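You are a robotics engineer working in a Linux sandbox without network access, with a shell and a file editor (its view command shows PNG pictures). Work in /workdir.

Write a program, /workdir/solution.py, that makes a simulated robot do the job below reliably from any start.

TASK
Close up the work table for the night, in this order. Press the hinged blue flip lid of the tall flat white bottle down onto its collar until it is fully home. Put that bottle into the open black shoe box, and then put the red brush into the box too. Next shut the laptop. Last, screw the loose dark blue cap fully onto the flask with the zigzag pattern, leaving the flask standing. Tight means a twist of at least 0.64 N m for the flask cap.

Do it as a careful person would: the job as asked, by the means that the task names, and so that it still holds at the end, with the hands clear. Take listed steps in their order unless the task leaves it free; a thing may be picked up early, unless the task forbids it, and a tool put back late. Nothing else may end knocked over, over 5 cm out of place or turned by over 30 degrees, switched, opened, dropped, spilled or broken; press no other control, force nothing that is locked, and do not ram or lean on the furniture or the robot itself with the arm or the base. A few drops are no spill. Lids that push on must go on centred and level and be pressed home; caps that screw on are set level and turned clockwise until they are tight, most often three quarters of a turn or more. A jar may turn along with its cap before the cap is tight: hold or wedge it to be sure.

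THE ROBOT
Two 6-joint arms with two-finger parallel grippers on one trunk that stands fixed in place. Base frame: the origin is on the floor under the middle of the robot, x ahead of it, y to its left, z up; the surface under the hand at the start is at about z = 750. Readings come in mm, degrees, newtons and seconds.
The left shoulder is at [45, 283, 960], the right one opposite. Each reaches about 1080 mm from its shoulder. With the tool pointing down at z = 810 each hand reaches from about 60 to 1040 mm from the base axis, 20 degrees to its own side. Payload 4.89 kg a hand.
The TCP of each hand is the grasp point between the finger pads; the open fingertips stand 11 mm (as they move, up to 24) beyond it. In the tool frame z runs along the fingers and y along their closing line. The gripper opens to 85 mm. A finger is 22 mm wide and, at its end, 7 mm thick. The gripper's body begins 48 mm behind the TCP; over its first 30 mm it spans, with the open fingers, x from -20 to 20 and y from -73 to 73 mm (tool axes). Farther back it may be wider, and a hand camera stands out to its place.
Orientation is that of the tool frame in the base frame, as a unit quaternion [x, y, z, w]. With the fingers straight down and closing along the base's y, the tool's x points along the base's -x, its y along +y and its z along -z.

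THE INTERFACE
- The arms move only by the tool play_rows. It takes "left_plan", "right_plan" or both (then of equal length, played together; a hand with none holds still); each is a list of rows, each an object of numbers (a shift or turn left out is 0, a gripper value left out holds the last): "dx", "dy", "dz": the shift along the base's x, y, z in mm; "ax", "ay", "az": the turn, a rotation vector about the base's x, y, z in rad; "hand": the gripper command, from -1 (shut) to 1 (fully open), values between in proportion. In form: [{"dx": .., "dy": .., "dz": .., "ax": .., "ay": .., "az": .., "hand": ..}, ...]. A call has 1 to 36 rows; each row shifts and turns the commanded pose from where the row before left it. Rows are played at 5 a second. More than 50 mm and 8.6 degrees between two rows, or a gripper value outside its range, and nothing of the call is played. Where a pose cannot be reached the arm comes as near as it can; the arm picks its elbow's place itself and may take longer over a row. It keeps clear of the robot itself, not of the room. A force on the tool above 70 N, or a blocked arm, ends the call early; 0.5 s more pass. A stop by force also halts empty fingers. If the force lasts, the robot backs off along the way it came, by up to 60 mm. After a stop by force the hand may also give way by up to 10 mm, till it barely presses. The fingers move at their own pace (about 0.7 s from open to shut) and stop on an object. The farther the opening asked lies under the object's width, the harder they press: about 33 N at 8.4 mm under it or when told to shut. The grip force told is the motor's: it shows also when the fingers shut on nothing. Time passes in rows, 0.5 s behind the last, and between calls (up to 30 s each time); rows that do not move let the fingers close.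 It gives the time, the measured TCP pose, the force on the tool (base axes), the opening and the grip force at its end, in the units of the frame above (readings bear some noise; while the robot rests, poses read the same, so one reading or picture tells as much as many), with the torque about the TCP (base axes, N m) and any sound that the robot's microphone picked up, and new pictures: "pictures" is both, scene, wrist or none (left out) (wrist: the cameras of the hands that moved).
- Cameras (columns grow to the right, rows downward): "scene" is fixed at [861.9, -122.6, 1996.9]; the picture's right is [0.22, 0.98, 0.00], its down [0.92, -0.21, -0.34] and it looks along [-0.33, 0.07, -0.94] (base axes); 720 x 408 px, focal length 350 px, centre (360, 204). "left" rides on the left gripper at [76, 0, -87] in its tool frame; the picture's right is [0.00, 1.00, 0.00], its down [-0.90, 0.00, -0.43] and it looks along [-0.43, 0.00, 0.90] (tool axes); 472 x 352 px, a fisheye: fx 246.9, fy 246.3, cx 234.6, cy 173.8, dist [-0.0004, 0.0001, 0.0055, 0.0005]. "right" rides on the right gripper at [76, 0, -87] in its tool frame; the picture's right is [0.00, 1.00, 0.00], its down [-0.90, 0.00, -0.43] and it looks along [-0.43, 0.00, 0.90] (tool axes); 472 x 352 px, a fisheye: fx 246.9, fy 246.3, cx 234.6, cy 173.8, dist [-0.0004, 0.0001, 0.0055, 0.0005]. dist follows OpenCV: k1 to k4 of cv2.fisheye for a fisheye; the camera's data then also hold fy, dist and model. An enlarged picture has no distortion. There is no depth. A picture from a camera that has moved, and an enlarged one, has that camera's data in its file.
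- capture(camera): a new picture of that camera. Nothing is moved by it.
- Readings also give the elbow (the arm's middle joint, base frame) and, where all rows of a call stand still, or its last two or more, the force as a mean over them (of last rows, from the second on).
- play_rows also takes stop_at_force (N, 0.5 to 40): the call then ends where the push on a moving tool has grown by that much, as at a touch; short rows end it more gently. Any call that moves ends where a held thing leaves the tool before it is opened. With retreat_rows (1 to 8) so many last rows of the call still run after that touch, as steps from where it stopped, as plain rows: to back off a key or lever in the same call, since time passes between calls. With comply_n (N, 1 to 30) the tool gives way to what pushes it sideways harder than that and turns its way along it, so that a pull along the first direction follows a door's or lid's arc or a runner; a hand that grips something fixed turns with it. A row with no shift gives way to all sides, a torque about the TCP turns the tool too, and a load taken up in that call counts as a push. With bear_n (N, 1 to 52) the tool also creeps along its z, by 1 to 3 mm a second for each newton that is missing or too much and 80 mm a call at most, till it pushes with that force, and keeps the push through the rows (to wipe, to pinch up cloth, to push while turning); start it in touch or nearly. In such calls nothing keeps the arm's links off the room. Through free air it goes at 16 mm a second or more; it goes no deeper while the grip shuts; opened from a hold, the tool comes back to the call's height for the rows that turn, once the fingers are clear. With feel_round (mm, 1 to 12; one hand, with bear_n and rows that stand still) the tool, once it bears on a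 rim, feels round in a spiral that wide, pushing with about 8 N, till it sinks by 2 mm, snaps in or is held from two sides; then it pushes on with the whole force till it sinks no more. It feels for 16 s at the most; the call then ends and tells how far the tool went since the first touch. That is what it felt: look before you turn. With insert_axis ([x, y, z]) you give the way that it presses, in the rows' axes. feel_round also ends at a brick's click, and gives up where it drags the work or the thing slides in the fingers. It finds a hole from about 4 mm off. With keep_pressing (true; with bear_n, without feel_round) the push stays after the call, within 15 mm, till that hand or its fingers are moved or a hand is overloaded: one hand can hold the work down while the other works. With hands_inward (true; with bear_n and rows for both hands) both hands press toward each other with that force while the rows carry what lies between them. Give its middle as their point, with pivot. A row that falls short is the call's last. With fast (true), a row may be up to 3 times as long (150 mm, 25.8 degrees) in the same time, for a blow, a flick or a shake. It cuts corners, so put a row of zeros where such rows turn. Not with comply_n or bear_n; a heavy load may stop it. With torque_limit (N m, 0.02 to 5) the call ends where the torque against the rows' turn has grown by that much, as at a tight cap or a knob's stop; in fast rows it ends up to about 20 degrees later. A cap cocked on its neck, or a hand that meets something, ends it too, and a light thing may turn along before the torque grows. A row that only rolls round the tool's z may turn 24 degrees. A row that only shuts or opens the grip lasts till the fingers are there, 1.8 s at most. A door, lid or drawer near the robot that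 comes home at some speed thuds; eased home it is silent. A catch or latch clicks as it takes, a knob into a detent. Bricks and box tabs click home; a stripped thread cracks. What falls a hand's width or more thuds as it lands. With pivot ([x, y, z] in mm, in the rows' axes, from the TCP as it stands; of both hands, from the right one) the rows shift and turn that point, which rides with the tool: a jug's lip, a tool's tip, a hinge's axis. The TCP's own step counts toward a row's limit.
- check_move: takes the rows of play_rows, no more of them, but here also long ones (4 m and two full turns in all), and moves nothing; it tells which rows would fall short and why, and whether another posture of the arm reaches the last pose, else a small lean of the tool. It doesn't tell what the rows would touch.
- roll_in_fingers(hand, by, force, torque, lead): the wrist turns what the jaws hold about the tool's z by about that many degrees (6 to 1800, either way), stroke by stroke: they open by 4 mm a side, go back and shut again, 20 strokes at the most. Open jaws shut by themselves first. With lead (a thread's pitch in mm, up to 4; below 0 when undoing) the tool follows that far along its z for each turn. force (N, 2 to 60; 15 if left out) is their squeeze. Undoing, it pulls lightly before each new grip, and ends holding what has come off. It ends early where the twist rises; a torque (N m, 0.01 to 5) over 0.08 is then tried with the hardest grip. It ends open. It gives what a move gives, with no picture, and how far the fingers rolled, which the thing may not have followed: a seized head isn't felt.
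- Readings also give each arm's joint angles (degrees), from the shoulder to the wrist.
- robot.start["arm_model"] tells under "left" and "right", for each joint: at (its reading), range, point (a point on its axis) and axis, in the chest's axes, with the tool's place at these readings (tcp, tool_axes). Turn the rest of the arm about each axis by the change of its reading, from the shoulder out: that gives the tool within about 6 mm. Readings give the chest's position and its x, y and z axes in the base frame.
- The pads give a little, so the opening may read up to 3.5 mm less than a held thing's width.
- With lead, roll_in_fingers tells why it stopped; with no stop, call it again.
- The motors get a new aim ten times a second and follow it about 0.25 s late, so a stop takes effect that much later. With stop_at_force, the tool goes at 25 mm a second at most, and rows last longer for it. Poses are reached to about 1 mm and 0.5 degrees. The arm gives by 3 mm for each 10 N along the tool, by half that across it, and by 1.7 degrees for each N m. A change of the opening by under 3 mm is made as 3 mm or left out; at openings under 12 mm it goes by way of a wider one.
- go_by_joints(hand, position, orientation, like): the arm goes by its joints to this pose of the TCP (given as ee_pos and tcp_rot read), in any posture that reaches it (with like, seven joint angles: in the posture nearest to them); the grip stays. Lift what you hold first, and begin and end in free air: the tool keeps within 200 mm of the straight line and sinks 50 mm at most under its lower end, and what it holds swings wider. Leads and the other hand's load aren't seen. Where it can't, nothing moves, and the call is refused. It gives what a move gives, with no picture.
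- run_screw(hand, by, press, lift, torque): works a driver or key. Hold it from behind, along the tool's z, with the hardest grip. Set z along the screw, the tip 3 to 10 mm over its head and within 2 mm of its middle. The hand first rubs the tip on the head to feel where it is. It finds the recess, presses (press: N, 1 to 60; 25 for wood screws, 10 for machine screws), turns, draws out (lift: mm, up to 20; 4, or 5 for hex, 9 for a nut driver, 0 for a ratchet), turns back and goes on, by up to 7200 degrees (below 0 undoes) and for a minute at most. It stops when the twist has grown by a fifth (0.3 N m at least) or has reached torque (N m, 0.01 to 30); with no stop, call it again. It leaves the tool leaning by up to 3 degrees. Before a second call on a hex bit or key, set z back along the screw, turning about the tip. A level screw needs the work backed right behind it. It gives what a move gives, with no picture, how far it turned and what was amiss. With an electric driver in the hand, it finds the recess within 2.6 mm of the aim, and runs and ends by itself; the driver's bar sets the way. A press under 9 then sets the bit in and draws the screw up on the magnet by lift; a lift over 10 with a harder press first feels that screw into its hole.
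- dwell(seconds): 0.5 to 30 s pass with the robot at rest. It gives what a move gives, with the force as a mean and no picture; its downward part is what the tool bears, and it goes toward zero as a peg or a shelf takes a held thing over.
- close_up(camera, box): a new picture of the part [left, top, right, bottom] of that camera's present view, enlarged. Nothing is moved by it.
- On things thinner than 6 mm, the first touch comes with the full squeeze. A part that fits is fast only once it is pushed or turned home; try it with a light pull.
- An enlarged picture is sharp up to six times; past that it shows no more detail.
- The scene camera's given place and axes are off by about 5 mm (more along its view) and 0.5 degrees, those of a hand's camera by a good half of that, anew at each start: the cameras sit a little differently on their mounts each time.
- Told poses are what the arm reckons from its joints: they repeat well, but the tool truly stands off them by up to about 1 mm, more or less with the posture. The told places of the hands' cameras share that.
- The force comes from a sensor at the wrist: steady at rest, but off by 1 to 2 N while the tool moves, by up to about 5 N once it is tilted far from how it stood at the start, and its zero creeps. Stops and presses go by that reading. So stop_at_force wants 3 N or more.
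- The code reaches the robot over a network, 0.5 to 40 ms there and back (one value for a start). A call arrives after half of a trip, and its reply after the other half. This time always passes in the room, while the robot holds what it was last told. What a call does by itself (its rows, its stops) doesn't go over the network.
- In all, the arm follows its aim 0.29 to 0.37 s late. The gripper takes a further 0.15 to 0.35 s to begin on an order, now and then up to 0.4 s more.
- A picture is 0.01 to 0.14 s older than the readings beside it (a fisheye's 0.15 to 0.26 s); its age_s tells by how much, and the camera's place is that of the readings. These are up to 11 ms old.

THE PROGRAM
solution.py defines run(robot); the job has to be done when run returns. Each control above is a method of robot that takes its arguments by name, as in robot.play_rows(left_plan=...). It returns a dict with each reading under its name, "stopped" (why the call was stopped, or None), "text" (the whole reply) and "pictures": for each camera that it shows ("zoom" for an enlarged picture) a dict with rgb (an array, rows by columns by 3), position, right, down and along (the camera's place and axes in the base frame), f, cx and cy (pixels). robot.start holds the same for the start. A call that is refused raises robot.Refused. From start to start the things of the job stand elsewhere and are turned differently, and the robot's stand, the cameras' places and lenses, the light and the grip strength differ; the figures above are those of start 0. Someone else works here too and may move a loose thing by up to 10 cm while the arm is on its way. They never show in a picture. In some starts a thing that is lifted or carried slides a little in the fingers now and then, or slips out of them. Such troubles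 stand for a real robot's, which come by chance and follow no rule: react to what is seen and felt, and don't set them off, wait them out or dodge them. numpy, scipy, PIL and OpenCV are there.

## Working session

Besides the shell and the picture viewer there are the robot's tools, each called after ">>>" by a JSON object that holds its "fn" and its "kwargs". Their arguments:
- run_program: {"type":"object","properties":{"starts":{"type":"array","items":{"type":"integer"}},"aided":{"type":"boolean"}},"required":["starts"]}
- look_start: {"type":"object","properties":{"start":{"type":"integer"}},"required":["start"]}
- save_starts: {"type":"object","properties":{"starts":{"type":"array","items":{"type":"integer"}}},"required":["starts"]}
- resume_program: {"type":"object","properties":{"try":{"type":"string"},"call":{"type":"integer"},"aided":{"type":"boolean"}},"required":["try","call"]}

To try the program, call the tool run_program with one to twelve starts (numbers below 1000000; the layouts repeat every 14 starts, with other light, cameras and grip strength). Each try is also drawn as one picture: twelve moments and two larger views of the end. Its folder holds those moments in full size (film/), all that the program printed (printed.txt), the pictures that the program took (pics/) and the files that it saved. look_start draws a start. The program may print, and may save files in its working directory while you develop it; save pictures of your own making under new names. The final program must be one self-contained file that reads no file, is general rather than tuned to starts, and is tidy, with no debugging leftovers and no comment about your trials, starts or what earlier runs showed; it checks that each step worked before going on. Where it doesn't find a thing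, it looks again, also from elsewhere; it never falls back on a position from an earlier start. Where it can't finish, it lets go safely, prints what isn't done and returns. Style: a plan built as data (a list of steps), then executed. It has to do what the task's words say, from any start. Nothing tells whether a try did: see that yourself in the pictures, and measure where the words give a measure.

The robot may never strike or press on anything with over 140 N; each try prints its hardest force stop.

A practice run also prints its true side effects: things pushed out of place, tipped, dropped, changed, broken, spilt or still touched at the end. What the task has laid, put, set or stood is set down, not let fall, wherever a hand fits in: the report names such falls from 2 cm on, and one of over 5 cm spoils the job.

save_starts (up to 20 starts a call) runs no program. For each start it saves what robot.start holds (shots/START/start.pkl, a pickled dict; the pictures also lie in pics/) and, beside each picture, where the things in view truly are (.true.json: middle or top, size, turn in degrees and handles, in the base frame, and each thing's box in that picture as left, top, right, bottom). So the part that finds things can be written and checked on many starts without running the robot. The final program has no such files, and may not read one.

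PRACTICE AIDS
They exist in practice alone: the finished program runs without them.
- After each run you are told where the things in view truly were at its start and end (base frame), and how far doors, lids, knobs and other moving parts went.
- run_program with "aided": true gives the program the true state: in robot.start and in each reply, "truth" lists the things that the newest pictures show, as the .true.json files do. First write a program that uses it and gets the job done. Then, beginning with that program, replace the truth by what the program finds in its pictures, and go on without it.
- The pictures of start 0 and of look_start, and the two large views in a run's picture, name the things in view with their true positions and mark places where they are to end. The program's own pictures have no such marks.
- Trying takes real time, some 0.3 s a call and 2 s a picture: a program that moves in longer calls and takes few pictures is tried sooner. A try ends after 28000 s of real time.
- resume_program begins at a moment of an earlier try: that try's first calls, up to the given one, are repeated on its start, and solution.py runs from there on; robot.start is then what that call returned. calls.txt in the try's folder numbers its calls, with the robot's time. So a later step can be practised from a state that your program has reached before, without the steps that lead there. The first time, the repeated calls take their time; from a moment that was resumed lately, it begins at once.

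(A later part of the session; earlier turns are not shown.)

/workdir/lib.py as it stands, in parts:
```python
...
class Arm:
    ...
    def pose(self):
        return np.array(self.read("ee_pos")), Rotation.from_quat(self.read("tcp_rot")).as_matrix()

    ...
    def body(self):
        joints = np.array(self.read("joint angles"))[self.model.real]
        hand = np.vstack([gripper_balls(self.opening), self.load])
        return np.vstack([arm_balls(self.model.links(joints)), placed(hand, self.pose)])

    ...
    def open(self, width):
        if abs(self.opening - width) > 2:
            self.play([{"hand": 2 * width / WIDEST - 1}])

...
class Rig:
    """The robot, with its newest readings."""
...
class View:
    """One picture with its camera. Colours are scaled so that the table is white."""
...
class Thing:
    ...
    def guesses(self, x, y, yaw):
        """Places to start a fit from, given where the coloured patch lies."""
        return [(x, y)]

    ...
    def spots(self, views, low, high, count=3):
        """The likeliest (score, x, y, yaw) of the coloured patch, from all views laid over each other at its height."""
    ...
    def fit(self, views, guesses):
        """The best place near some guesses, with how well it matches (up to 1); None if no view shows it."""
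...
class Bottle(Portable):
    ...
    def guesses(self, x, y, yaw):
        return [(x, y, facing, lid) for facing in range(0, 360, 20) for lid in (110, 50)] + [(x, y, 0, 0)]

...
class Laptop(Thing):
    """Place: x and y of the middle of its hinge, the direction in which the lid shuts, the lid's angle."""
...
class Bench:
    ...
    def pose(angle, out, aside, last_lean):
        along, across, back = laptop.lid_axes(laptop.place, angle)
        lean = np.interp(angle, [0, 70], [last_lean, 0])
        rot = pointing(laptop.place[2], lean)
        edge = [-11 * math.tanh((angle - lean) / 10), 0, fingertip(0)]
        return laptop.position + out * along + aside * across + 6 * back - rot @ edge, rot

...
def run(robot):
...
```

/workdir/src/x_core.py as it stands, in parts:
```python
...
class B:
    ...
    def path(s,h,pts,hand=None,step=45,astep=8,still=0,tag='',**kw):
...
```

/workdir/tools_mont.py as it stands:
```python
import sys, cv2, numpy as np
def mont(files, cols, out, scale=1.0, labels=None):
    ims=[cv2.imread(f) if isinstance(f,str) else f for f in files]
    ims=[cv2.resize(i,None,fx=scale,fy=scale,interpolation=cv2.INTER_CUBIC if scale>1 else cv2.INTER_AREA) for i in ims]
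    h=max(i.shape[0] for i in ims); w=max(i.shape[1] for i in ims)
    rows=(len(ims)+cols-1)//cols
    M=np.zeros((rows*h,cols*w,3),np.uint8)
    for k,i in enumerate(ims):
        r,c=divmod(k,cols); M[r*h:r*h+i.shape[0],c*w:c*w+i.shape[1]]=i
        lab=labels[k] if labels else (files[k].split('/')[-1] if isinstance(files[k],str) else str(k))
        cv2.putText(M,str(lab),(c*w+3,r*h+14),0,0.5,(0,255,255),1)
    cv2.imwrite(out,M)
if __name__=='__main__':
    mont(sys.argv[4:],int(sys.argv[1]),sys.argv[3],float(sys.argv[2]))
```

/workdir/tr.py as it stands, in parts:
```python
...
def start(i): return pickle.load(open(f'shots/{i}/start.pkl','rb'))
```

```bash
cd /workdir && cat src/e_bench.py src/f_steps.py
```

```text
# --------------------------------------------------------------------------- looking and moving about

class Bench:
    """What is known of the table, with the looks that keep it up to date and the moves that rely on it."""

    SURVEY = [(400, 400), (400, 130), (640, 130), (770, 130), (640, 400)]  # for the left hand; mirrored for the right

    def __init__(self, robot):
        self.rig = Rig(robot)
        self.arms = self.rig.arms
        self.things = [Bottle(), Box(), Brush(), Laptop(), Flask(), Cap()]
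        self.bottle, self.box, self.brush, self.laptop, self.flask, self.cap = self.things
        unknown = grid((400, WORK_AREA[0][1]), WORK_AREA[1], 80, TABLE + 260).reshape(-1, 3)
        self.clutter = np.column_stack([unknown, np.full(len(unknown), 60)])

    def obstacles(self, *without):
        """Posts of the known things that stand on the table, and posts of the clutter."""
        skipped = [*without, *(arm.held for arm in self.arms)]
        known = [thing.posts() for thing in self.things if thing.place is not None and thing not in skipped]
        return np.vstack([np.zeros((0, 4)), *known]), self.clutter

    def go(self, arm, goal, step=40.0):
        """Take a hand to a pose through free air; the other arm steps aside unless it holds something."""
        if arm.other.held is None:
            self.park(arm.other)
        self.travel(arm, goal, step)

    def travel(self, arm, goal, step=40.0):
        poses = arm.find_route(goal, self.obstacles())
        if poses is None:
            raise Failed(f"the {arm.name} arm has no free way")
        if not arm.follow(poses, step):
            raise Failed(f"the {arm.name} arm was stopped on its way: {self.rig.state['stopped']}")

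    def park(self, arm):
        if np.linalg.norm(arm.pose[0] - arm.parking()[0]) > 20:
            self.travel(arm, arm.parking())

    def picture(self, arm):
        self.rig.call("dwell", seconds=0.5)
        picture = self.rig.call("capture", camera=arm.name)["pictures"][arm.name]
        return View(picture, arm.pose[1] @ arm.camera_shift, np.vstack([each.body() for each in self.arms]))

    def close_up(self, arm, view, point, radius):
        """An enlarged, unmasked picture of what lies round a point of the hand's present view."""
        half = view.focal[0] * radius / np.linalg.norm(point - view.origin)
        middle = np.clip(view.project(point), half, np.array(view.seen.shape[::-1]) - half)
        box = [int(edge) for edge in (*(middle - half), *(middle + half))]
        picture = self.rig.call("close_up", camera=arm.name, box=box)["pictures"]["zoom"]
        return View(picture, arm.pose[1] @ arm.camera_shift, [])

    def survey(self, things, shift=0):
        """Look over the whole table with both hands; find the things and map the clutter. Returns those not seen."""
        views = []
        for arm in sorted(self.arms, key=lambda arm: np.linalg.norm(arm.pose[0] - arm.parking()[0]), reverse=True):
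            if arm.held is None:
                for x, y in self.SURVEY:
                    pose = np.array([x - shift, (y - shift) * arm.outward, TABLE + 410]), pointing(-shift * arm.outward / 2)
                    if arm.reaches([pose]):
                        self.go(arm, pose)
                        arm.open(WIDEST)
                        views.append(self.picture(arm))
        missing = [thing for thing in things if not thing.find(views)]
        self.map_clutter(views)
        return missing

    def map_clutter(self, views):
        """Whatever no two views see bare table behind is clutter, apart from the known things."""
        self.overview = views
        tops = np.full(grid(*WORK_AREA, 10, TABLE).shape[:2], TABLE)
        for z in np.arange(TABLE + 15, TABLE + 190, 15):
            points = grid(*WORK_AREA, 10, z)
            free = sum(view.sample(view.share(bare), points) for view in views)
            tops[(free < 1.5) & (tops > z - 46)] = z
        table = np.zeros(tops.shape, np.uint8)
        cv2.fillConvexPoly(table, cv2.convexHull(cv2.findNonZero(ndimage.binary_opening(tops == TABLE, iterations=4).astype(np.uint8))), 1)
        self.table = cv2.distanceTransform(np.pad(table, 1), cv2.DIST_L2, 3)[1:-1, 1:-1] * 10
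        cells = (tops > TABLE + 15) & (self.table > 25)
        posts = np.column_stack([points[cells][:, :2], tops[cells], np.where(tops[cells] > TABLE + 140, 14, 6)])
        known = self.obstacles()[0]
        if len(known):
            reach = known[:, 3] + np.where(known[:, 2] > TABLE + 60, 30, 14)
            posts = posts[(cdist(posts[:, :2], known[:, :2]) > reach).all(axis=1)]
        self.clutter = posts if self.box.place is None else posts[self.box.beyond(posts) > 50]

    def viewpoints(self, arm, thing):
        """Up to three poses, turned well apart, from which a hand's camera sees the thing freely."""
        middle, poses = thing.middle(thing.place), []
        obstacles, screens = self.obstacles(), self.obstacles(thing)[0]
        other = None if arm.other.held is None else arm.other.body()
        for turned in range(-120, 121, 30):
            for lean, farther in ((0, 0), (0, 80), (-12, 80), (20, 0), (20, 80), (35, 80)):
                rot = pointing(arm.bearing(middle) + turned, lean)
                eye = middle - (thing.distance + farther) * rot @ unit([-0.25, 0, 1])
                sight = np.column_stack([np.linspace(eye, middle + 30 * unit(eye - middle), 16), np.full(16, 12)])
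                pose = eye - rot @ arm.camera, rot
                if arm.room([pose], obstacles, WIDEST, other=other).min() >= MARGIN and gap_to_posts(sight, screens) > 0:
                    poses.append(pose)
                    break
        poses = [poses[k] for k in sorted({0, len(poses) // 2, len(poses) - 1})] if poses else []
        return poses[::-1] if poses and np.trace(poses[-1][1].T @ arm.pose[1]) > np.trace(poses[0][1].T @ arm.pose[1]) else poses

    def look_at(self, thing, arm=None):
        """Find the thing anew from close by; if it is not there, look over the table for it."""
        for attempt in range(5):
            idle = [each for each in self.arms if each.held is None]
            eyes = arm or min(idle, key=lambda each: apart(each.model.base, thing.place))
            views, was = [], thing.position
            for pose in self.viewpoints(eyes, thing):
                self.go(eyes, pose)
                eyes.open(WIDEST)
                views.append(self.picture(eyes))
            found = bool(views) and thing.find(views, was)
            if found and apart(was, thing.place) < 40 and any(thing.still_there(view) for view in views[-1:]):
                return views
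            if not found and attempt:
                self.survey([thing], 25 * (attempt - 1))
        raise Failed(f"the {thing.name} cannot be seen clearly")

    def confirm(self, arm, thing, tolerance=11.0):
        """Make sure, just before a touch, that the thing is where it was seen."""
        view = self.picture(arm)
        if not thing.still_there(view, tolerance):
            thing.find([view], thing.position)
            raise Failed(f"the {thing.name} is no longer where it was")
        return view

    def rating(self, arm, poses, opening, *without, load=None, other=None):
        """How much room a hand has in these poses; minus infinity if it would touch something known."""
        known, clutter = arm.room(poses, self.obstacles(*without), opening, load, other)
        if known < 3:
            return -math.inf
        slack = min(arm.model.slack(arm.model.solve(*pose)) for pose in poses)
        return min(known, MARGIN) + min(clutter, MARGIN) + 0.1 * min(known, clutter) + 0.2 * min(slack, 30)


def best(choices, what):
    """The choice with the highest rating, of (rating, ...) tuples."""
    choice = max(choices, key=lambda each: each[0], default=(-math.inf,))
    if choice[0] == -math.inf:
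        raise Failed(f"there is no room to {what}")
    return choice[1:]


# --------------------------------------------------------------------------- picking up and setting down

def approach(bench, arm, thing, pose):
    """Go to the standoff behind a pose, check that the thing is still there, and feel the rest of the way."""
    start = backed(pose, thing.standoff)
    bench.go(arm, start)
    bench.confirm(arm, thing)
    if not arm.follow([pose], 10, stop_at_force=5):
        arm.follow([start], 15)
        raise Failed(f"the fingers met something on their way to the {thing.name}")


def pick(bench, arm, thing, grasp):
    """Take the thing with a grasp given in its frame, and lift it clear."""
    pose = composed(thing.frame(), grasp)
    arm.open(thing.opening)
    approach(bench, arm, thing, pose)
    if not thing.widths[0] <= arm.squeeze() <= thing.widths[1]:
        width = arm.opening
        arm.open(thing.opening)
        arm.follow([backed(pose, thing.standoff)], 15)
        raise Failed(f"the jaws shut to {width:.0f} mm, not on the {thing.name}")
    arm.held, arm.grasp, arm.load = thing, grasp, placed(thing.balls(), inverse(grasp))
    leaning = pose[1][2, 2] > -0.99
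    clear = clear_above(bench, arm, backed(pose, thing.standoff if leaning else 10))
    arm.follow([backed(pose, 10)], 5) and arm.follow([backed(pose, thing.standoff), clear] if leaning else [clear], 20)
    still_held(arm)


def still_held(arm):
    if not arm.held.widths[0] <= arm.opening <= arm.held.widths[1]:
        thing, arm.held, arm.load = arm.held, None, arm.load[:0]
        thing.move_to([*composed(arm.pose, inverse(arm.grasp))[0][:2], *thing.place[2:]])
        raise Failed(f"the {thing.name} slipped out of the fingers")


def clear_above(bench, arm, pose):
    """The lowest pose straight above at which hand and load have the full margin to the known things."""
    poses = [raised(pose, height) for height in range(30, 260, 15)]
    gaps = [arm.room([each], bench.obstacles(), arm.opening, arm.load)[0] for each in poses]
    return poses[int(np.argmax(np.minimum(gaps, MARGIN + 5)))]


def carry(bench, arm, goal):
    try:
        bench.go(arm, goal, 28)
    finally:
        still_held(arm)


def set_down(bench, arm, place):
    """From above a place, lower the held thing until it stands, let go and draw back."""
    thing = arm.held
    pose = composed(thing.frame(place), arm.grasp)
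    above = arm.pose
    if arm.follow([raised(pose, 22)], 10, stop_at_force=4):
        arm.follow([raised(pose, -12)], 3, stop_at_force=4)
    still_held(arm)
    if arm.pose[0][2] > pose[0][2] + 35:
        arm.follow([above], 15)
        still_held(arm)
        raise Failed(f"the {thing.name} met something on its way down")
    arm.open(min(arm.opening + 18, WIDEST))
    arm.held, arm.load = None, arm.load[:0]
    thing.place = np.array([*place, *thing.place[len(place):]])
    arm.follow([backed(arm.pose, 70)], 15)


def rate_place(bench, arm, thing, grasp, place):
    pose = composed(thing.frame(place), grasp)
    load = placed(thing.balls(), inverse(grasp))
    if not arm.reaches([raised(pose, height) for height in range(0, 161, 40)]):
        return -math.inf
    return bench.rating(arm, [pose], thing.widths[1] + 12, thing, load=load)


def free_places(bench, thing, near):
    """Places on the bare table with room all round, nearest first; the thing keeps its direction."""
    points = grid(*WORK_AREA, 10, TABLE)[::3, ::3][bench.table[::3, ::3] > 110]
    posts = np.vstack(bench.obstacles(thing))
    balls = placed(thing.balls(), (np.zeros(3), thing.frame()[1]))
    points = sorted(points, key=lambda point: apart(point, near))
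    free = (point for point in points if gap_to_posts(balls + [*point, 0], posts) >= 30)
    return [(*point[:2], *thing.place[2:3]) for point in itertools.islice(free, 0, 90, 3)]


def rated_grasps(bench, thing):
    """(rating, arm, grasp) of the ways to take a thing, best first."""
    found = []
    for arm, (bonus, grasp) in itertools.product(bench.arms, thing.grasps()):
        pose = composed(thing.frame(), grasp)
        poses = [backed(pose, distance) for distance in (0, thing.standoff / 2, thing.standoff)]
        found.append((bonus + bench.rating(arm, poses, thing.opening, thing), arm, grasp))
    return sorted((each for each in found if each[0] > -math.inf), key=lambda each: -each[0])


def rated_berths(bench, arm, thing, grasp):
    """(rating, place) in the box; the end that is farther from the flask is preferred."""
    return [(rate_place(bench, arm, thing, grasp, berth) + 0.02 * apart(berth, bench.flask.place), berth) for berth in thing.berths(bench.box)]


def put_in_box(bench, thing):
    """Put a thing into the box; first move it to a free place if no grasp suits both where it is and the box."""
    bench.look_at(bench.box)
    for last_chance in (False, False, True):
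        bench.look_at(thing)
        grasps = rated_grasps(bench, thing)
        direct = [(min(rating, max(rated_berths(bench, arm, thing, grasp))[0]) + 0.1 * rating, arm, grasp) for rating, arm, grasp in grasps[:24]]
        if last_chance or max((each[0] for each in direct), default=0) > ROOMY:
            break
        arm, grasp = best(grasps, f"take the {thing.name}")
        place, = best([(rate_place(bench, arm, thing, grasp, place) + rate_place(bench, arm, thing, thing.grasps()[0][1], place)
                        - 0.05 * apart(place, thing.place), place) for place in free_places(bench, thing, thing.place)], f"lay the {thing.name} down")
        pick(bench, arm, thing, grasp)
        carry(bench, arm, clear_above(bench, arm, composed(thing.frame(place), grasp)))
        set_down(bench, arm, place)
    arm, grasp = best(direct, f"put the {thing.name} into the box")
    pick(bench, arm, thing, grasp)
    for _ in range(3):
        berth, = best(rated_berths(bench, arm, thing, grasp), f"put the {thing.name} into the box")
        carry(bench, arm, clear_above(bench, arm, composed(thing.frame(berth), grasp)))
        view = bench.picture(arm)
        if bench.box.still_there(view):
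            return set_down(bench, arm, berth)
        bench.box.find([view], bench.box.position)
    raise Failed("the box is no longer where it was")


def is_in_box(bench, thing):
    bench.look_at(thing)
    return bench.box.beyond(placed(thing.balls(), thing.frame())).max() < 0


# --------------------------------------------------------------------------- the two lids

def shut_flip_lid(bench):
    """Tip the lid over with the flat side of the shut fingers, then press it home."""
    bottle = bench.bottle
    bench.look_at(bottle)
    forward = heading(bottle.place[2])
    first = float(np.clip(bottle.place[3] + 10, 25, 90))
    points = [bottle.on_lid(bottle.place, angle, 32, 8) - 11 * forward + fingertip(0) * UP for angle in np.linspace(first, 18, 6)]
    points.insert(0, points[0] - 22 * forward - 5 * UP if first > 75 else points[0] + 12 * (UP - forward))
    choices = []
    for arm, (bonus, way) in itertools.product(bench.arms, ((5, 180), (0, 0))):
        poses = [(point, pointing(bottle.place[2] + way)) for point in [points[0] + 60 * UP, *points]]
        choices.append((bonus + bench.rating(arm, poses, 0, bottle), arm, poses))
    arm, poses = best(choices, "reach the flip lid")
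    bench.go(arm, poses[0])
    bench.confirm(arm, bottle)
    arm.squeeze()
    try:
        if not arm.follow(poses[1:2], 10, stop_at_force=4):
            raise Failed("the fingers met something behind the flip lid")
        bench.confirm(arm, bottle)
        arm.follow(poses[2:], 4)
        if arm.shift(-22 * UP, 2, stop_at_force=4):
            raise Failed("the fingers found no lid to press")
        arm.play([{"dx": 0.0}] * 8, bear_n=36)
        above = arm.pose[0][2] - fingertip(0) - (bottle.level + 10)
    finally:
        arm.follow([(at(arm.pose[0], poses[0][0][2]), arm.pose[1])], 15)
    print(f"  the flip lid was pressed down to {above:+.1f} mm from home")
    if abs(above) > 2.5:
        raise Failed("the flip lid did not go home")


def flip_lid_is_shut(bench):
    bench.look_at(bench.bottle)
    return bench.bottle.place[3] < 15


def shut_laptop(bench):
    """Push the back of the lid along its arc with the shut fingers, and press it down at the end."""
    laptop = bench.laptop
    bench.look_at(laptop)

    def pose(angle, out, aside, last_lean):
        along, across, back = laptop.lid_axes(laptop.place, angle)
        lean = np.interp(angle, [0, 70], [last_lean, 0])
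        rot = pointing(laptop.place[2], lean)
        edge = [-11 * math.tanh((angle - lean) / 10), 0, fingertip(0)]
        return laptop.position + out * along + aside * across + 6 * back - rot @ edge, rot

    choices = []
    for arm, out, aside, last_lean in itertools.product(bench.arms, (190, 160), (0, -50, 50, -100, 100), (25, 40)):
        poses = [pose(angle, out, aside, last_lean) for angle in np.linspace(max(laptop.place[3], 0) + 16, 7, 13)]
        poses.insert(0, raised(poses[0], 85))
        choices.append((bench.rating(arm, poses, 0, laptop) - 0.03 * abs(aside) + 0.1 * out, arm, poses))
    arm, poses = best(choices, "reach the laptop's lid")
    bench.go(arm, poses[0])
    bench.confirm(arm, laptop, 18)
    arm.squeeze()
    try:
        if not arm.follow(poses[1:2], 10, stop_at_force=5) or not arm.follow(poses[2:], 10, stop_at_force=25):
            raise Failed("the hand met something while it pushed the laptop's lid")
        arm.shift(-45 * UP, 3, stop_at_force=10)
        above = placed(gripper_balls(0), arm.pose)[:, 2].min() - 7 - (TABLE + 24)
    finally:
        arm.shift(60 * UP, 15)
    print(f"  the laptop's lid was pressed down to {above:+.1f} mm from shut")
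    laptop.place[3] = 0
    if abs(above) > 7:
        raise Failed("the laptop's lid did not come down onto its base")


def laptop_is_shut(bench):
    bench.look_at(bench.laptop)
    return bench.laptop.place[3] < 12
```

```bash
cd /workdir && cat src/g_cap.py src/h_plan.py src/dev.py fake.py data.py tr.py; cat res.sh
```

```text
# --------------------------------------------------------------------------- the flask's cap

def beside_mouth(flask, yaw):
    """A pose from which the camera looks down into the mouth, past a cap in the fingers."""
    return flask.position + 70 * heading(yaw) + 60 * UP, pointing(yaw)


def turning_poses(arm, flask):
    """Poses on the cap through one clockwise stroke of the wrist."""
    return [(flask.position + 25 * UP, pointing(arm.bearing(flask.position) + turned)) for turned in range(110, -111, -20)]


def holding_poses(flask, yaw, lean):
    pose = backed((at(flask.place, TABLE + 110), pointing(yaw, lean)), 3)
    return [backed(pose, distance) for distance in (130, 90, 45, 0)]


def rated_holds(bench, holder):
    """(rating, poses) of the ways to hold the flask from the side, out of the way of the hand that turns."""
    flask, turner = bench.flask, holder.other
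    strokes = turning_poses(turner, flask)
    if not turner.reaches([raised(pose, 70) for pose in strokes]) or not turner.reaches(strokes):
        return []
    swept = np.vstack([turner.balls(pose, WIDEST) for pose in strokes[::2]])
    found = []
    for yaw, lean in itertools.product(range(0, 360, 10), (68, 60)):
        poses = holding_poses(flask, yaw, lean)
        found.append((bench.rating(holder, poses, WIDEST, flask, bench.cap, other=swept) + 0.3 * lean, poses))
    return found


def see_mouth(bench, arm):
    """The mouth's middle as this hand's camera sees it now, with the view; the middle is None if it is not there."""
    flask, view = bench.flask, bench.picture(arm)
    place, _ = flask.fit([view], [flask.place])
    if place is None or apart(place, flask.place) > 15:
        return None, view
    flask.move_to(place)
    return flask.mouth(bench.close_up(arm, view, flask.position, 50)), view


def measure_mouth(bench, arm):
    """Two looks from opposite sides give the mouth's true place and the error in the camera's."""
    flask, seen = bench.flask, []
    bearing = arm.bearing(flask.position)
    for yaw in (bearing - 80, bearing + 100):
        pose = beside_mouth(flask, yaw)
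        (carry if arm.held else Bench.go)(bench, arm, pose)
        middle, _ = see_mouth(bench, arm)
        if middle is None:
            raise Failed("the flask is no longer where it was")
        seen.append(middle)
    if apart(*seen) > 20:
        raise Failed("the flask moved between two looks")
    flask.move_to(np.mean(seen, axis=0)[:2])
    arm.camera_shift = arm.camera_shift + arm.pose[1].T @ (flask.position - seen[-1])
    return pose


def set_cap_on(bench):
    """Take the cap and set it on the flask, centred and level."""
    flask, cap = bench.flask, bench.cap
    bench.look_at(flask)
    choices = [(max(rated_holds(bench, arm.other), key=lambda each: each[0], default=(-math.inf,))[0] + rating, arm)
               for rating, arm, _ in {each[1]: each for each in rated_grasps(bench, cap)[::-1]}.values()]
    arm, = best(choices, "turn the cap while the other hand holds the flask")
    bench.turner = arm
    lookout = measure_mouth(bench, arm)
    bench.look_at(cap, arm)
    _, grasp = best([(rating + 2 * np.trace(grasp[1].T @ lookout[1]), who, grasp)
                     for rating, who, grasp in rated_grasps(bench, cap) if who is arm], "take the cap")
    pick(bench, arm, cap, grasp)
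    carry(bench, arm, lookout)
    middle, view = see_mouth(bench, arm)
    if middle is None:
        raise Failed("the flask is no longer where it was")
    flask.move_to(middle[:2])
    zoom = bench.close_up(arm, view, arm.pose[0] + 8 * arm.pose[1][:, 2], 52)
    in_hand = cap.middle_in(zoom, *arm.pose)
    if in_hand is None:
        raise Failed("the cap cannot be seen in the fingers")
    top, axis = in_hand
    offset, tilt = arm.pose[1].T @ (top - arm.pose[0]), angle_about(arm.pose[1][:, 1], UP, axis)
    print("  cap in hand", offset.round(2), round(tilt, 1))
    rot = lookout[1]
    seated = flask.position + 27 * UP - rot @ offset, rot
    arm.follow([raised(seated, 33), raised(seated, 10)], 15)
    still_held(arm)
    arm.settle(raised(seated, 10), 0.3)
    arm.follow([raised(seated, -10)], 2, stop_at_force=5)
    still_held(arm)
    print("  touched at", (arm.pose[0] - seated[0]).round(1), arm.read("force"))
    arm.play([{"az": -0.1}] * 5, bear_n=8, torque_limit=0.3)
    print("  turned at", (arm.pose[0] - seated[0]).round(1), arm.read("force"), arm.read("moment"))
    arm.open(WIDEST)
    arm.held, arm.load = None, arm.load[:0]
    cap.place = flask.place.copy()
    arm.follow([raised(seated, 50)], 15)


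def tighten_cap(bench):
    flask, cap, turner = bench.flask, bench.cap, bench.turner
    holder = turner.other
    poses, = best(rated_holds(bench, holder), "hold the flask")
    holder.open(WIDEST)
    bench.travel(holder, poses[0])
    if not holder.follow(poses[-1:], 10, stop_at_force=5):
        raise Failed("the fingers met something on their way to the flask")
    print("  holding", holder.squeeze(), holder.force())
    holder.held = flask
    strokes = turning_poses(turner, flask)
    turner.follow([(turner.pose[0], strokes[0][1])])
    view = bench.picture(turner)
    top, axis = cap.middle_in(bench.close_up(turner, view, flask.position + 20 * UP, 52), flask.position + 27 * UP, turner.pose[1])
    print("  cap on flask", (top - flask.position).round(1), axis.round(2))
    total = 0
    for stroke in range(4):
        turner.follow([(at(top, flask.level + 25), strokes[0][1])], 10, stop_at_force=6)
        turner.squeeze()
        before = turner.pose
        done = not turner.play([{"az": -math.radians(8)}] * 27, bear_n=6, torque_limit=0.8)
        total += (-angle_about(UP, before[1][:, 0], turner.pose[1][:, 0]) + 20) % 360 - 20
        print("  stroke", round(total), (turner.pose[0] - before[0]).round(1), turner.read("force"), turner.read("moment"), bench.rig.state["stopped"])
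        if done:
            print("  rest", turner.force(), turner.read("moment"))
        turner.open(WIDEST)
        if done:
            break
        turner.follow([(turner.pose[0], pose[1]) for pose in strokes[::-1]])
    turner.shift(60 * UP, 15)
    holder.open(WIDEST)
    holder.follow(poses[:1], 15)
    holder.held = None
    for arm in bench.arms:
        bench.park(arm)


# --------------------------------------------------------------------------- the plan

def find_everything(bench):
    missing = bench.things
    for shift in (0, 30, 60):
        missing = missing and bench.survey(missing, shift)
    if missing:
        raise Failed("not found: " + ", ".join(thing.name for thing in missing))


Step = collections.namedtuple("Step", "task act check")

PLAN = [
    Step("find the things on the table", find_everything, None),
    Step("press the bottle's flip lid home", shut_flip_lid, flip_lid_is_shut),
    Step("put the bottle into the box", lambda bench: put_in_box(bench, bench.bottle), lambda bench: is_in_box(bench, bench.bottle)),
    Step("put the brush into the box", lambda bench: put_in_box(bench, bench.brush), lambda bench: is_in_box(bench, bench.brush)),
    Step("shut the laptop", shut_laptop, laptop_is_shut),
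    Step("set the cap on the flask", set_cap_on, None),
    Step("screw the cap tight", tighten_cap, None),
]


def carry_out(bench, step):
    """Attempt a step until its check passes; True if it did."""
    for _ in range(2):
        try:
            step.act(bench)
            if step.check is None or step.check(bench):
                return True
            print("  the check shows that it is not done")
        except Failed as trouble:
            print(f"  {trouble}")
            if any(arm.held for arm in bench.arms):
                return False
    return False


def run(robot):
    bench = Bench(robot)
    for number, step in enumerate(PLAN):
        print(f"{number + 1}. {step.task}")
        if not carry_out(bench, step):
            print("Not done: " + "; ".join(each.task for each in PLAN[number:]))
            return
    print("Done.")


# ---- dev only
import pickle as _pk, time as _tm
_T = {}; _LOG = []; _N = [0]
def _truth(name):
    T = _T; P = lambda n: np.array(T[n]['centre'], float)
    try:
        if name == 'bottle': return np.array([*P('cream cleaner')[:2], T['cream cleaner']['yaw'] - 90, T['cream cleaner flip lid']['now']])
        if name == 'box': return np.array([*P('shoe box')[:2], T['shoe box']['yaw']])
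        if name == 'brush': return np.array([*P('red sole brush')[:2], T['red sole brush']['yaw'] + 90])
        if name == 'laptop': return np.array([*T['laptop lid']['pivot'][:2], azimuth(np.cross(UP, T['laptop lid']['axis'])), T['laptop lid']['now']])
        if name == 'flask': return P('zigzag-patterned flask')[:2]
        if name == 'cap': return P('flask cap')[:2]
    except KeyError: return None
_WATCH = ('cream cleaner', 'shoe box', 'red sole brush', 'zigzag-patterned flask', 'flask cap', 'pump collar', 'steel bowl')
_call = Rig.call
def _logged(self, name, **a):
    r = _call(self, name, **a); _N[0] += 1
    for t in r.get('truth', []):
        o = _T.get(t['name'])
        if o and t['name'] in _WATCH and (np.abs(np.subtract(o['centre'], t['centre'])).max() > 1.5 or abs(o.get('tilt', 0) - t.get('tilt', 0)) > 1 or abs(wrap(o['yaw'] - t['yaw'])) > 2):
            print(f"      [truth {_N[0]}] {t['name']} {o['centre']} -> {t['centre']} yaw {o['yaw']}->{t['yaw']} tilt {t.get('tilt')}")
        _T[t['name']] = t
    heard = [x for x in r['text'].split('\n') if x.startswith('heard')]
    if r.get('stopped') or heard: print(f"      [call {_N[0]} t={r.get('time')}] {str(r.get('stopped'))[:110]} {heard or ''}")
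    if r.get('pictures'):
        _LOG.append((_N[0], name, a, r['pictures'], {k: v for k, v in self.state.items() if k not in ('pictures', 'truth')}, dict(_T), [(x.camera_shift, x.load) for x in self.arms]))
    return r
Rig.call = _logged
_find = Thing.find
def _found(self, views, *a, **k):
    ok = _find(self, views, *a, **k); t = _truth(self.name); e = ''
    if ok and t is not None:
        e = self.place[:len(t)] - t
        if len(e) > 2: e[2] = wrap(e[2], 180 if self.name == 'box' else 360)
        e = f'err {e.round(1)}'
    print(f"    [find {_N[0]}] {self.name} {len(views)}v {ok} q{self.quality:.2f} {None if self.place is None else self.place.round(0)} {e}")
    return ok
Thing.find = _found
_best = best
def best(choices, what):
    choices = list(choices); c = max(choices, key=lambda e: e[0], default=(-math.inf,))
    print(f"    [best] {what}: {c[0]:.0f} of {sum(e[0] > -math.inf for e in choices)}/{len(choices)}", [e.name for e in c if isinstance(e, Arm)])
    return _best(choices, what)
_run = run
def run(robot):
    np.set_printoptions(suppress=True, linewidth=200)
    for t in robot.start.get('truth', []): _T[t['name']] = t
    t0 = _tm.process_time()
    try: _run(robot)
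    finally:
        print('cpu', round(_tm.process_time() - t0)); _pk.dump(_LOG, open('log.pkl', 'wb'))
"""kinematic stand-in for the robot (dev only)"""
import numpy as np, copy
from scipy.spatial.transform import Rotation
class Fake:
    class Refused(Exception): pass
    def __init__(s, start, K):
        s.start=start; s.st=dict(start); s.K={n:K(start['arm_model'][n],np.array(start['chest position'])) for n in ('left','right')}; s.rows=0; s.log=[]
    def play_rows(s, left_plan=None, right_plan=None, **k):
        for n,pl in (('left',left_plan),('right',right_plan)):
            if not pl: continue
            assert len(pl)<=36
            p=np.array(s.st[n+'_ee_pos'],float); R=Rotation.from_quat(s.st[n+'_tcp_rot'])
            for r in pl:
                d=np.array([r.get(a,0) for a in ('dx','dy','dz')]); w=np.array([r.get(a,0) for a in ('ax','ay','az')])
                assert np.linalg.norm(d)<=50 and np.degrees(np.linalg.norm(w))<=8.6,(d,w)
                p=p+d; R=Rotation.from_rotvec(w)*R; s.rows+=1
                if 'hand' in r: s.st[n+'_grip_width']=(r['hand']+1)*42.5
            q=s.K[n].solve(p,R.as_matrix()); j=np.zeros(7); j[s.K[n].real]=q
            s.st.update({n+'_ee_pos':p.tolist(),n+'_tcp_rot':R.as_quat().tolist(),n+'_joint angles':j.tolist()})
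        s.st['stopped']=None
        return dict(s.st)
    def dwell(s,seconds): return dict(s.st)
    def capture(s,camera): return dict(s.st)
import glob,pickle
def load(i):
    return pickle.load(open(glob.glob(f'/workdir/runs/01[34]_start{i}/data.pkl')[0],'rb'))
ALL=range(14,28)
import numpy as np, tr
def views(i, L, tags=None):
    out,T=load(i); st=tr.start(i%14)
    class R: start=st
    rig=L.Rig(R); vs=[]
    for tag,arm,pic,state in out:
        if tags and tag not in tags: continue
        rig.state.update(state)
        v=L.View(pic,np.zeros(3),np.vstack([a.body() for a in rig.arms])); v.tag=tag; v.arm=arm; v.raw=pic['rgb']
        v.pose=[a for a in rig.arms if a.name==arm][0].pose
        vs.append(v)
    return vs,T
def truths(T,L):
    P=lambda n:np.array(T[n]['centre'],float)
    lid=T['laptop lid']; f=np.cross([0,0,1],lid['axis']); 
    return dict(bottle=[*P('cream cleaner')[:2],T['cream cleaner']['yaw']-90,110], box=[*P('shoe box')[:2],T['shoe box']['yaw']],
      brush=[*P('red sole brush')[:2],T['red sole brush']['yaw']+90], laptop=[*lid['pivot'][:2],L.azimuth(f),111],
      flask=P('zigzag-patterned flask')[:2],cap=P('flask cap')[:2])
import json,glob,pickle
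def truth(i):
    d={}
    for c in ('scene','left','right'):
        for t in json.load(open(f'shots/{i}/pics/000_{c}.true.json'))['things']:
            d.setdefault(t['name'],t)
    return d
def start(i): return pickle.load(open(f'shots/{i}/start.pkl','rb'))
#!/bin/bash
# newest run folder
ls -d runs/* | sort | tail -${1:-1}
```

```bash
cd /workdir && cut -c1-200 runs/015_start1/printed.txt; ls runs/015_start1; cat tmp/t12.py; cat tmp/t13.py
```

```text
1. find the things on the table
    [find 32] bottle 10v True q0.64 [543. 143. -17. 111.] err [ 0.1  2.4 -0.8  0.9]
    [find 32] box 10v True q0.92 [436. 432.  15.] err [ 0.8 -2.1 -0.1]
    [find 32] brush 10v True q0.84 [677.  11. 170.] err [1.4 2.5 1.7]
    [find 32] laptop 10v True q0.67 [953. 197. 163. 115.] err [184.3 -59.6 179.1   4.2]
    [find 32] flask 10v True q0.76 [ 451. -148.] err [-1.6  3.1]
    [find 32] cap 10v True q0.62 [ 448. -347.] err [-1.9  2.8]
2. press the bottle's flip lid home
    [find 41] bottle 3v True q0.83 [542. 141. 344. 106.] err [-0.9 -0.1 -0.5 -4.4]
    [best] reach the flip lid: 66 of 3/4 ['right']
      [call 51 t=92.7] stopped in row 8 (right hand): the force on the tool changed by as much as was asked; the commanded pose now l ['heard: click']
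  the flip lid was pressed down to +0.0 mm from home
    [find 63] bottle 3v True q0.79 [543. 140. 344.  -7.] err [ 0.5 -0.6  0.5 -7. ]
3. put the bottle into the box
    [find 72] box 3v True q0.93 [434. 434.  15.] err [-0.8  0.4  0.2]
    [find 81] bottle 3v True q0.79 [544. 140. 344. -12.] err [  0.6  -0.8   0.5 -11.9]
    [best] put the bottle into the box: 66 of 2/4 ['left']
      [truth 88] cream cleaner [543.0, 141.0, 853.0] -> [542.0, 141.0, 863.0] yaw 74.0->74.0 tilt 0
      [truth 89] cream cleaner [542.0, 141.0, 863.0] -> [542.0, 142.0, 893.0] yaw 74.0->74.0 tilt 1
    [best] put the bottle into the box: 62 of 4/4 []
      [truth 90] cream cleaner [542.0, 142.0, 893.0] -> [541.0, 465.0, 1003.0] yaw 74.0->105.0 tilt 0
      [truth 93] cream cleaner [541.0, 465.0, 1003.0] -> [540.0, 464.0, 875.0] yaw 105.0->105.0 tilt 0
      [truth 94] cream cleaner [540.0, 464.0, 875.0] -> [540.0, 464.0, 857.0] yaw 105.0->105.0 tilt 0
      [call 94 t=179.4] stopped in row 9 (left hand): the force on the tool changed by as much as was asked; the commanded pose now li 
    [find 106] bottle 3v True q0.80 [540. 464.  15. -25.] err [  0.9  -0.5  -0.8 -25. ]
4. put the brush into the box
    [find 115] box 3v True q0.70 [434. 435.  15.] err [-1.3  1.   0.4]
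    [find 124] brush 3v True q0.89 [678.   9. 169.] err [ 1.7 -0.4  0.5]
    [best] take the brush: 16 of 26/26 ['left']
    [best] lay the brush down: 105 of 2/9 []
      [truth 131] red sole brush [676.0, 9.0, 770.0] -> [672.0, 10.0, 779.0] yaw 79.0->79.0 tilt 0
      [truth 132] red sole brush [672.0, 10.0, 779.0] -> [640.0, 16.0, 894.0] yaw 79.0->79.0 tilt 0
      [truth 133] red sole brush [640.0, 16.0, 894.0] -> [408.0, -50.0, 801.0] yaw 79.0->78.0 tilt 0
      [truth 134] red sole brush [408.0, -50.0, 801.0] -> [408.0, -49.0, 793.0] yaw 78.0->79.0 tilt 0
      [truth 135] red sole brush [408.0, -49.0, 793.0] -> [409.0, -50.0, 770.0] yaw 79.0->79.0 tilt 0
      [call 135 t=252.7] stopped in row 10 (left hand): the force on the tool changed by as much as was asked; the commanded pose now l 
    [find 148] brush 3v True q0.75 [410. -50. 169.] err [ 0.6 -0.4 -0.4]
    [best] put the brush into the box: 64 of 10/24 ['right']
      [truth 155] red sole brush [409.0, -50.0, 770.0] -> [409.0, -50.0, 781.0] yaw 79.0->79.0 tilt 0
      [truth 156] red sole brush [409.0, -50.0, 781.0] -> [408.0, -50.0, 810.0] yaw 79.0->78.0 tilt 0
    [best] put the brush into the box: 62 of 2/12 []
  the right arm has no free way
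Not done: put the brush into the box; shut the laptop; set the cap on the flask; screw the cap tight
cpu 11
calls.txt
film
film.png
log.pkl
pics
printed.txt
solution.py
import sys,time; sys.path.insert(0,'/workdir')
from data import *
import lib as L, cv2
np.set_printoptions(precision=1,suppress=True,linewidth=200)
names=sys.argv[1].split(','); tags=sys.argv[2].split(',')
for i in ALL:
    vs,T=views(i,L,tags); tt=truths(T,L); line=f'{i} '
    for K in (L.Bottle,L.Box,L.Brush,L.Laptop,L.Flask,L.Cap):
        th=K()
        if th.name not in names: continue
        t=time.time(); ok=th.find(vs, None if 'survey' in tags else np.array(tt[th.name][:2])+20)
        if ok:
            e=th.place-tt[th.name]
            if len(e)>2: e[2]=L.wrap(e[2],180 if th.name=='box' else 360)
            line+=f'| {th.name} {e} q{th.quality:.2f} {time.time()-t:.1f}s '
        else: line+=f'| {th.name} NONE q{th.quality:.2f}'
    print(line,flush=True)
import sys,time; sys.path.insert(0,'/workdir')
from data import *; from tools_mont import mont
import lib as L, cv2
from scipy import ndimage
bare=L.bare
def hull(vs):
    H=None
    for z in np.arange(765,1011,15):
        p=L.grid(*L.WORK_AREA,10,z)
        free=sum(v.sample(v.share(bare),p) for v in vs)
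        if H is None: H=np.full(free.shape,750.)
        H[(free<1.5)&(H>=z-46)]=z
    return H
if __name__=='__main__':
    ims=[]
    for i,ks in ((18,(4,10,11,15)),(26,(4,10,15,16)),(23,(4,11,15,16))):
        vs,T=views(i,L,('start','survey','brush'))
        for k in ks:
            v=vs[k]; im=np.clip(v.rgb*190,0,255).astype(np.uint8)[...,::-1].copy(); b=bare(v)>0; im[b,0]=im[b,0]//2; im[b,2]=im[b,2]//2; ims.append(im)
    mont(ims,4,'tmp/m.png',0.8)
    ims=[]
    for i in ALL[2:]:
        vs,T=views(i,L,('start','survey','brush')); t=time.time()
        H=hull(vs); print(time.time()-t)
        im=cv2.applyColorMap(np.clip(H-750,0,255).astype(np.uint8),cv2.COLORMAP_JET)
        im=cv2.resize(im,None,fx=4,fy=4,interpolation=cv2.INTER_NEAREST)
        for n,r in (('pump collar',25),('red sole brush',5),('cream cleaner',30),('zigzag-patterned flask',37)):
            c=T[n]['centre']; cv2.circle(im,(int((c[1]+680+5)*.4),int((c[0]-230+5)*.4)),int(r*.4),(255,255,255))
        ims.append(im)
    mont(ims,3,'tmp/m2.png',0.97,list(ALL)[2:])
```

```bash
cd /workdir && cat > logv.py <<'EOF'
"""dev: rebuild views from a run's log.pkl"""
import pickle, glob, numpy as np, tr
def load(run):
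    d=glob.glob(f'/workdir/runs/{run}*')[0] if not run.startswith('runs') else run
    return pickle.load(open(d+'/log.pkl','rb')), int(d.split('start')[-1].split('_')[0])
def views(run, L, calls=None):
    log,i=load(run); st=tr.start(i%14)
    class R: start=st
    rig=L.Rig(R); vs=[]
    for n,name,args,pics,state,T,extra in log:
        if calls is not None and n not in calls: continue
        rig.state.update(state)
        for a,(s,l) in zip(rig.arms,extra): a.camera_shift,a.load=s,l
        arm=[a for a in rig.arms if a.name==args['camera']][0] if args.get('camera') in ('left','right') else None
        for k,p in pics.items():
            v=L.View(p, arm.pose[1]@arm.camera_shift if arm else np.zeros(3), [] if k=='zoom' else np.vstack([a.body() for a in rig.arms]))
            v.n=n; v.raw=p['rgb']; v.T=T; v.pose=arm.pose if arm else None; v.kind=k; v.state=state
            vs.append(v)
    return vs
EOF
cat > tmp/t20.py <<'EOF'
import sys; sys.path.insert(0,'/workdir')
import logv, lib as L, numpy as np
from tools_mont import mont
np.set_printoptions(precision=2,suppress=True,linewidth=200)
vs=logv.views('015',L,range(0,33))
th=L.Laptop()
sp=th.spots(vs,*L.WORK_AREA); print(np.array(sp))
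for s,*spot in sp:
    g=th.guesses(*spot)
    print(th.fit(vs,g[:12]), th.fit(vs,g[12:]))
print(th.fit(vs,[(769,257,-16,111)]))
mont([v.raw[...,::-1] for v in vs],4,'tmp/m.png',0.9)
EOF
python3 tmp/t20.py
```

```text
[[   0.77  862.    224.     72.  ]
 [   0.49  726.   -592.    150.  ]
 [   0.43  990.   -176.     12.  ]]
(array([763.59, 251.4 , -15.84, 110.43]), np.float64(0.7777359516801543)) (array([954.95, 197.31, 163.9 , 114.56]), np.float64(0.6759063349857387))
(array([ 689.72, -685.99,   58.66,   81.18]), np.float64(0.311545753142009)) (array([ 790.29, -509.68,  242.91,  173.4 ]), np.float64(0.26775278180718964))
(array([977.26, -86.57, -62.3 , 190.92]), np.float64(0.06142149383026145)) (array([1067.97, -275.51,  109.01,   89.09]), np.float64(0.0777565037029979))
(array([763.98, 251.65, -16.1 , 110.65]), np.float64(0.7829438503676716))
```

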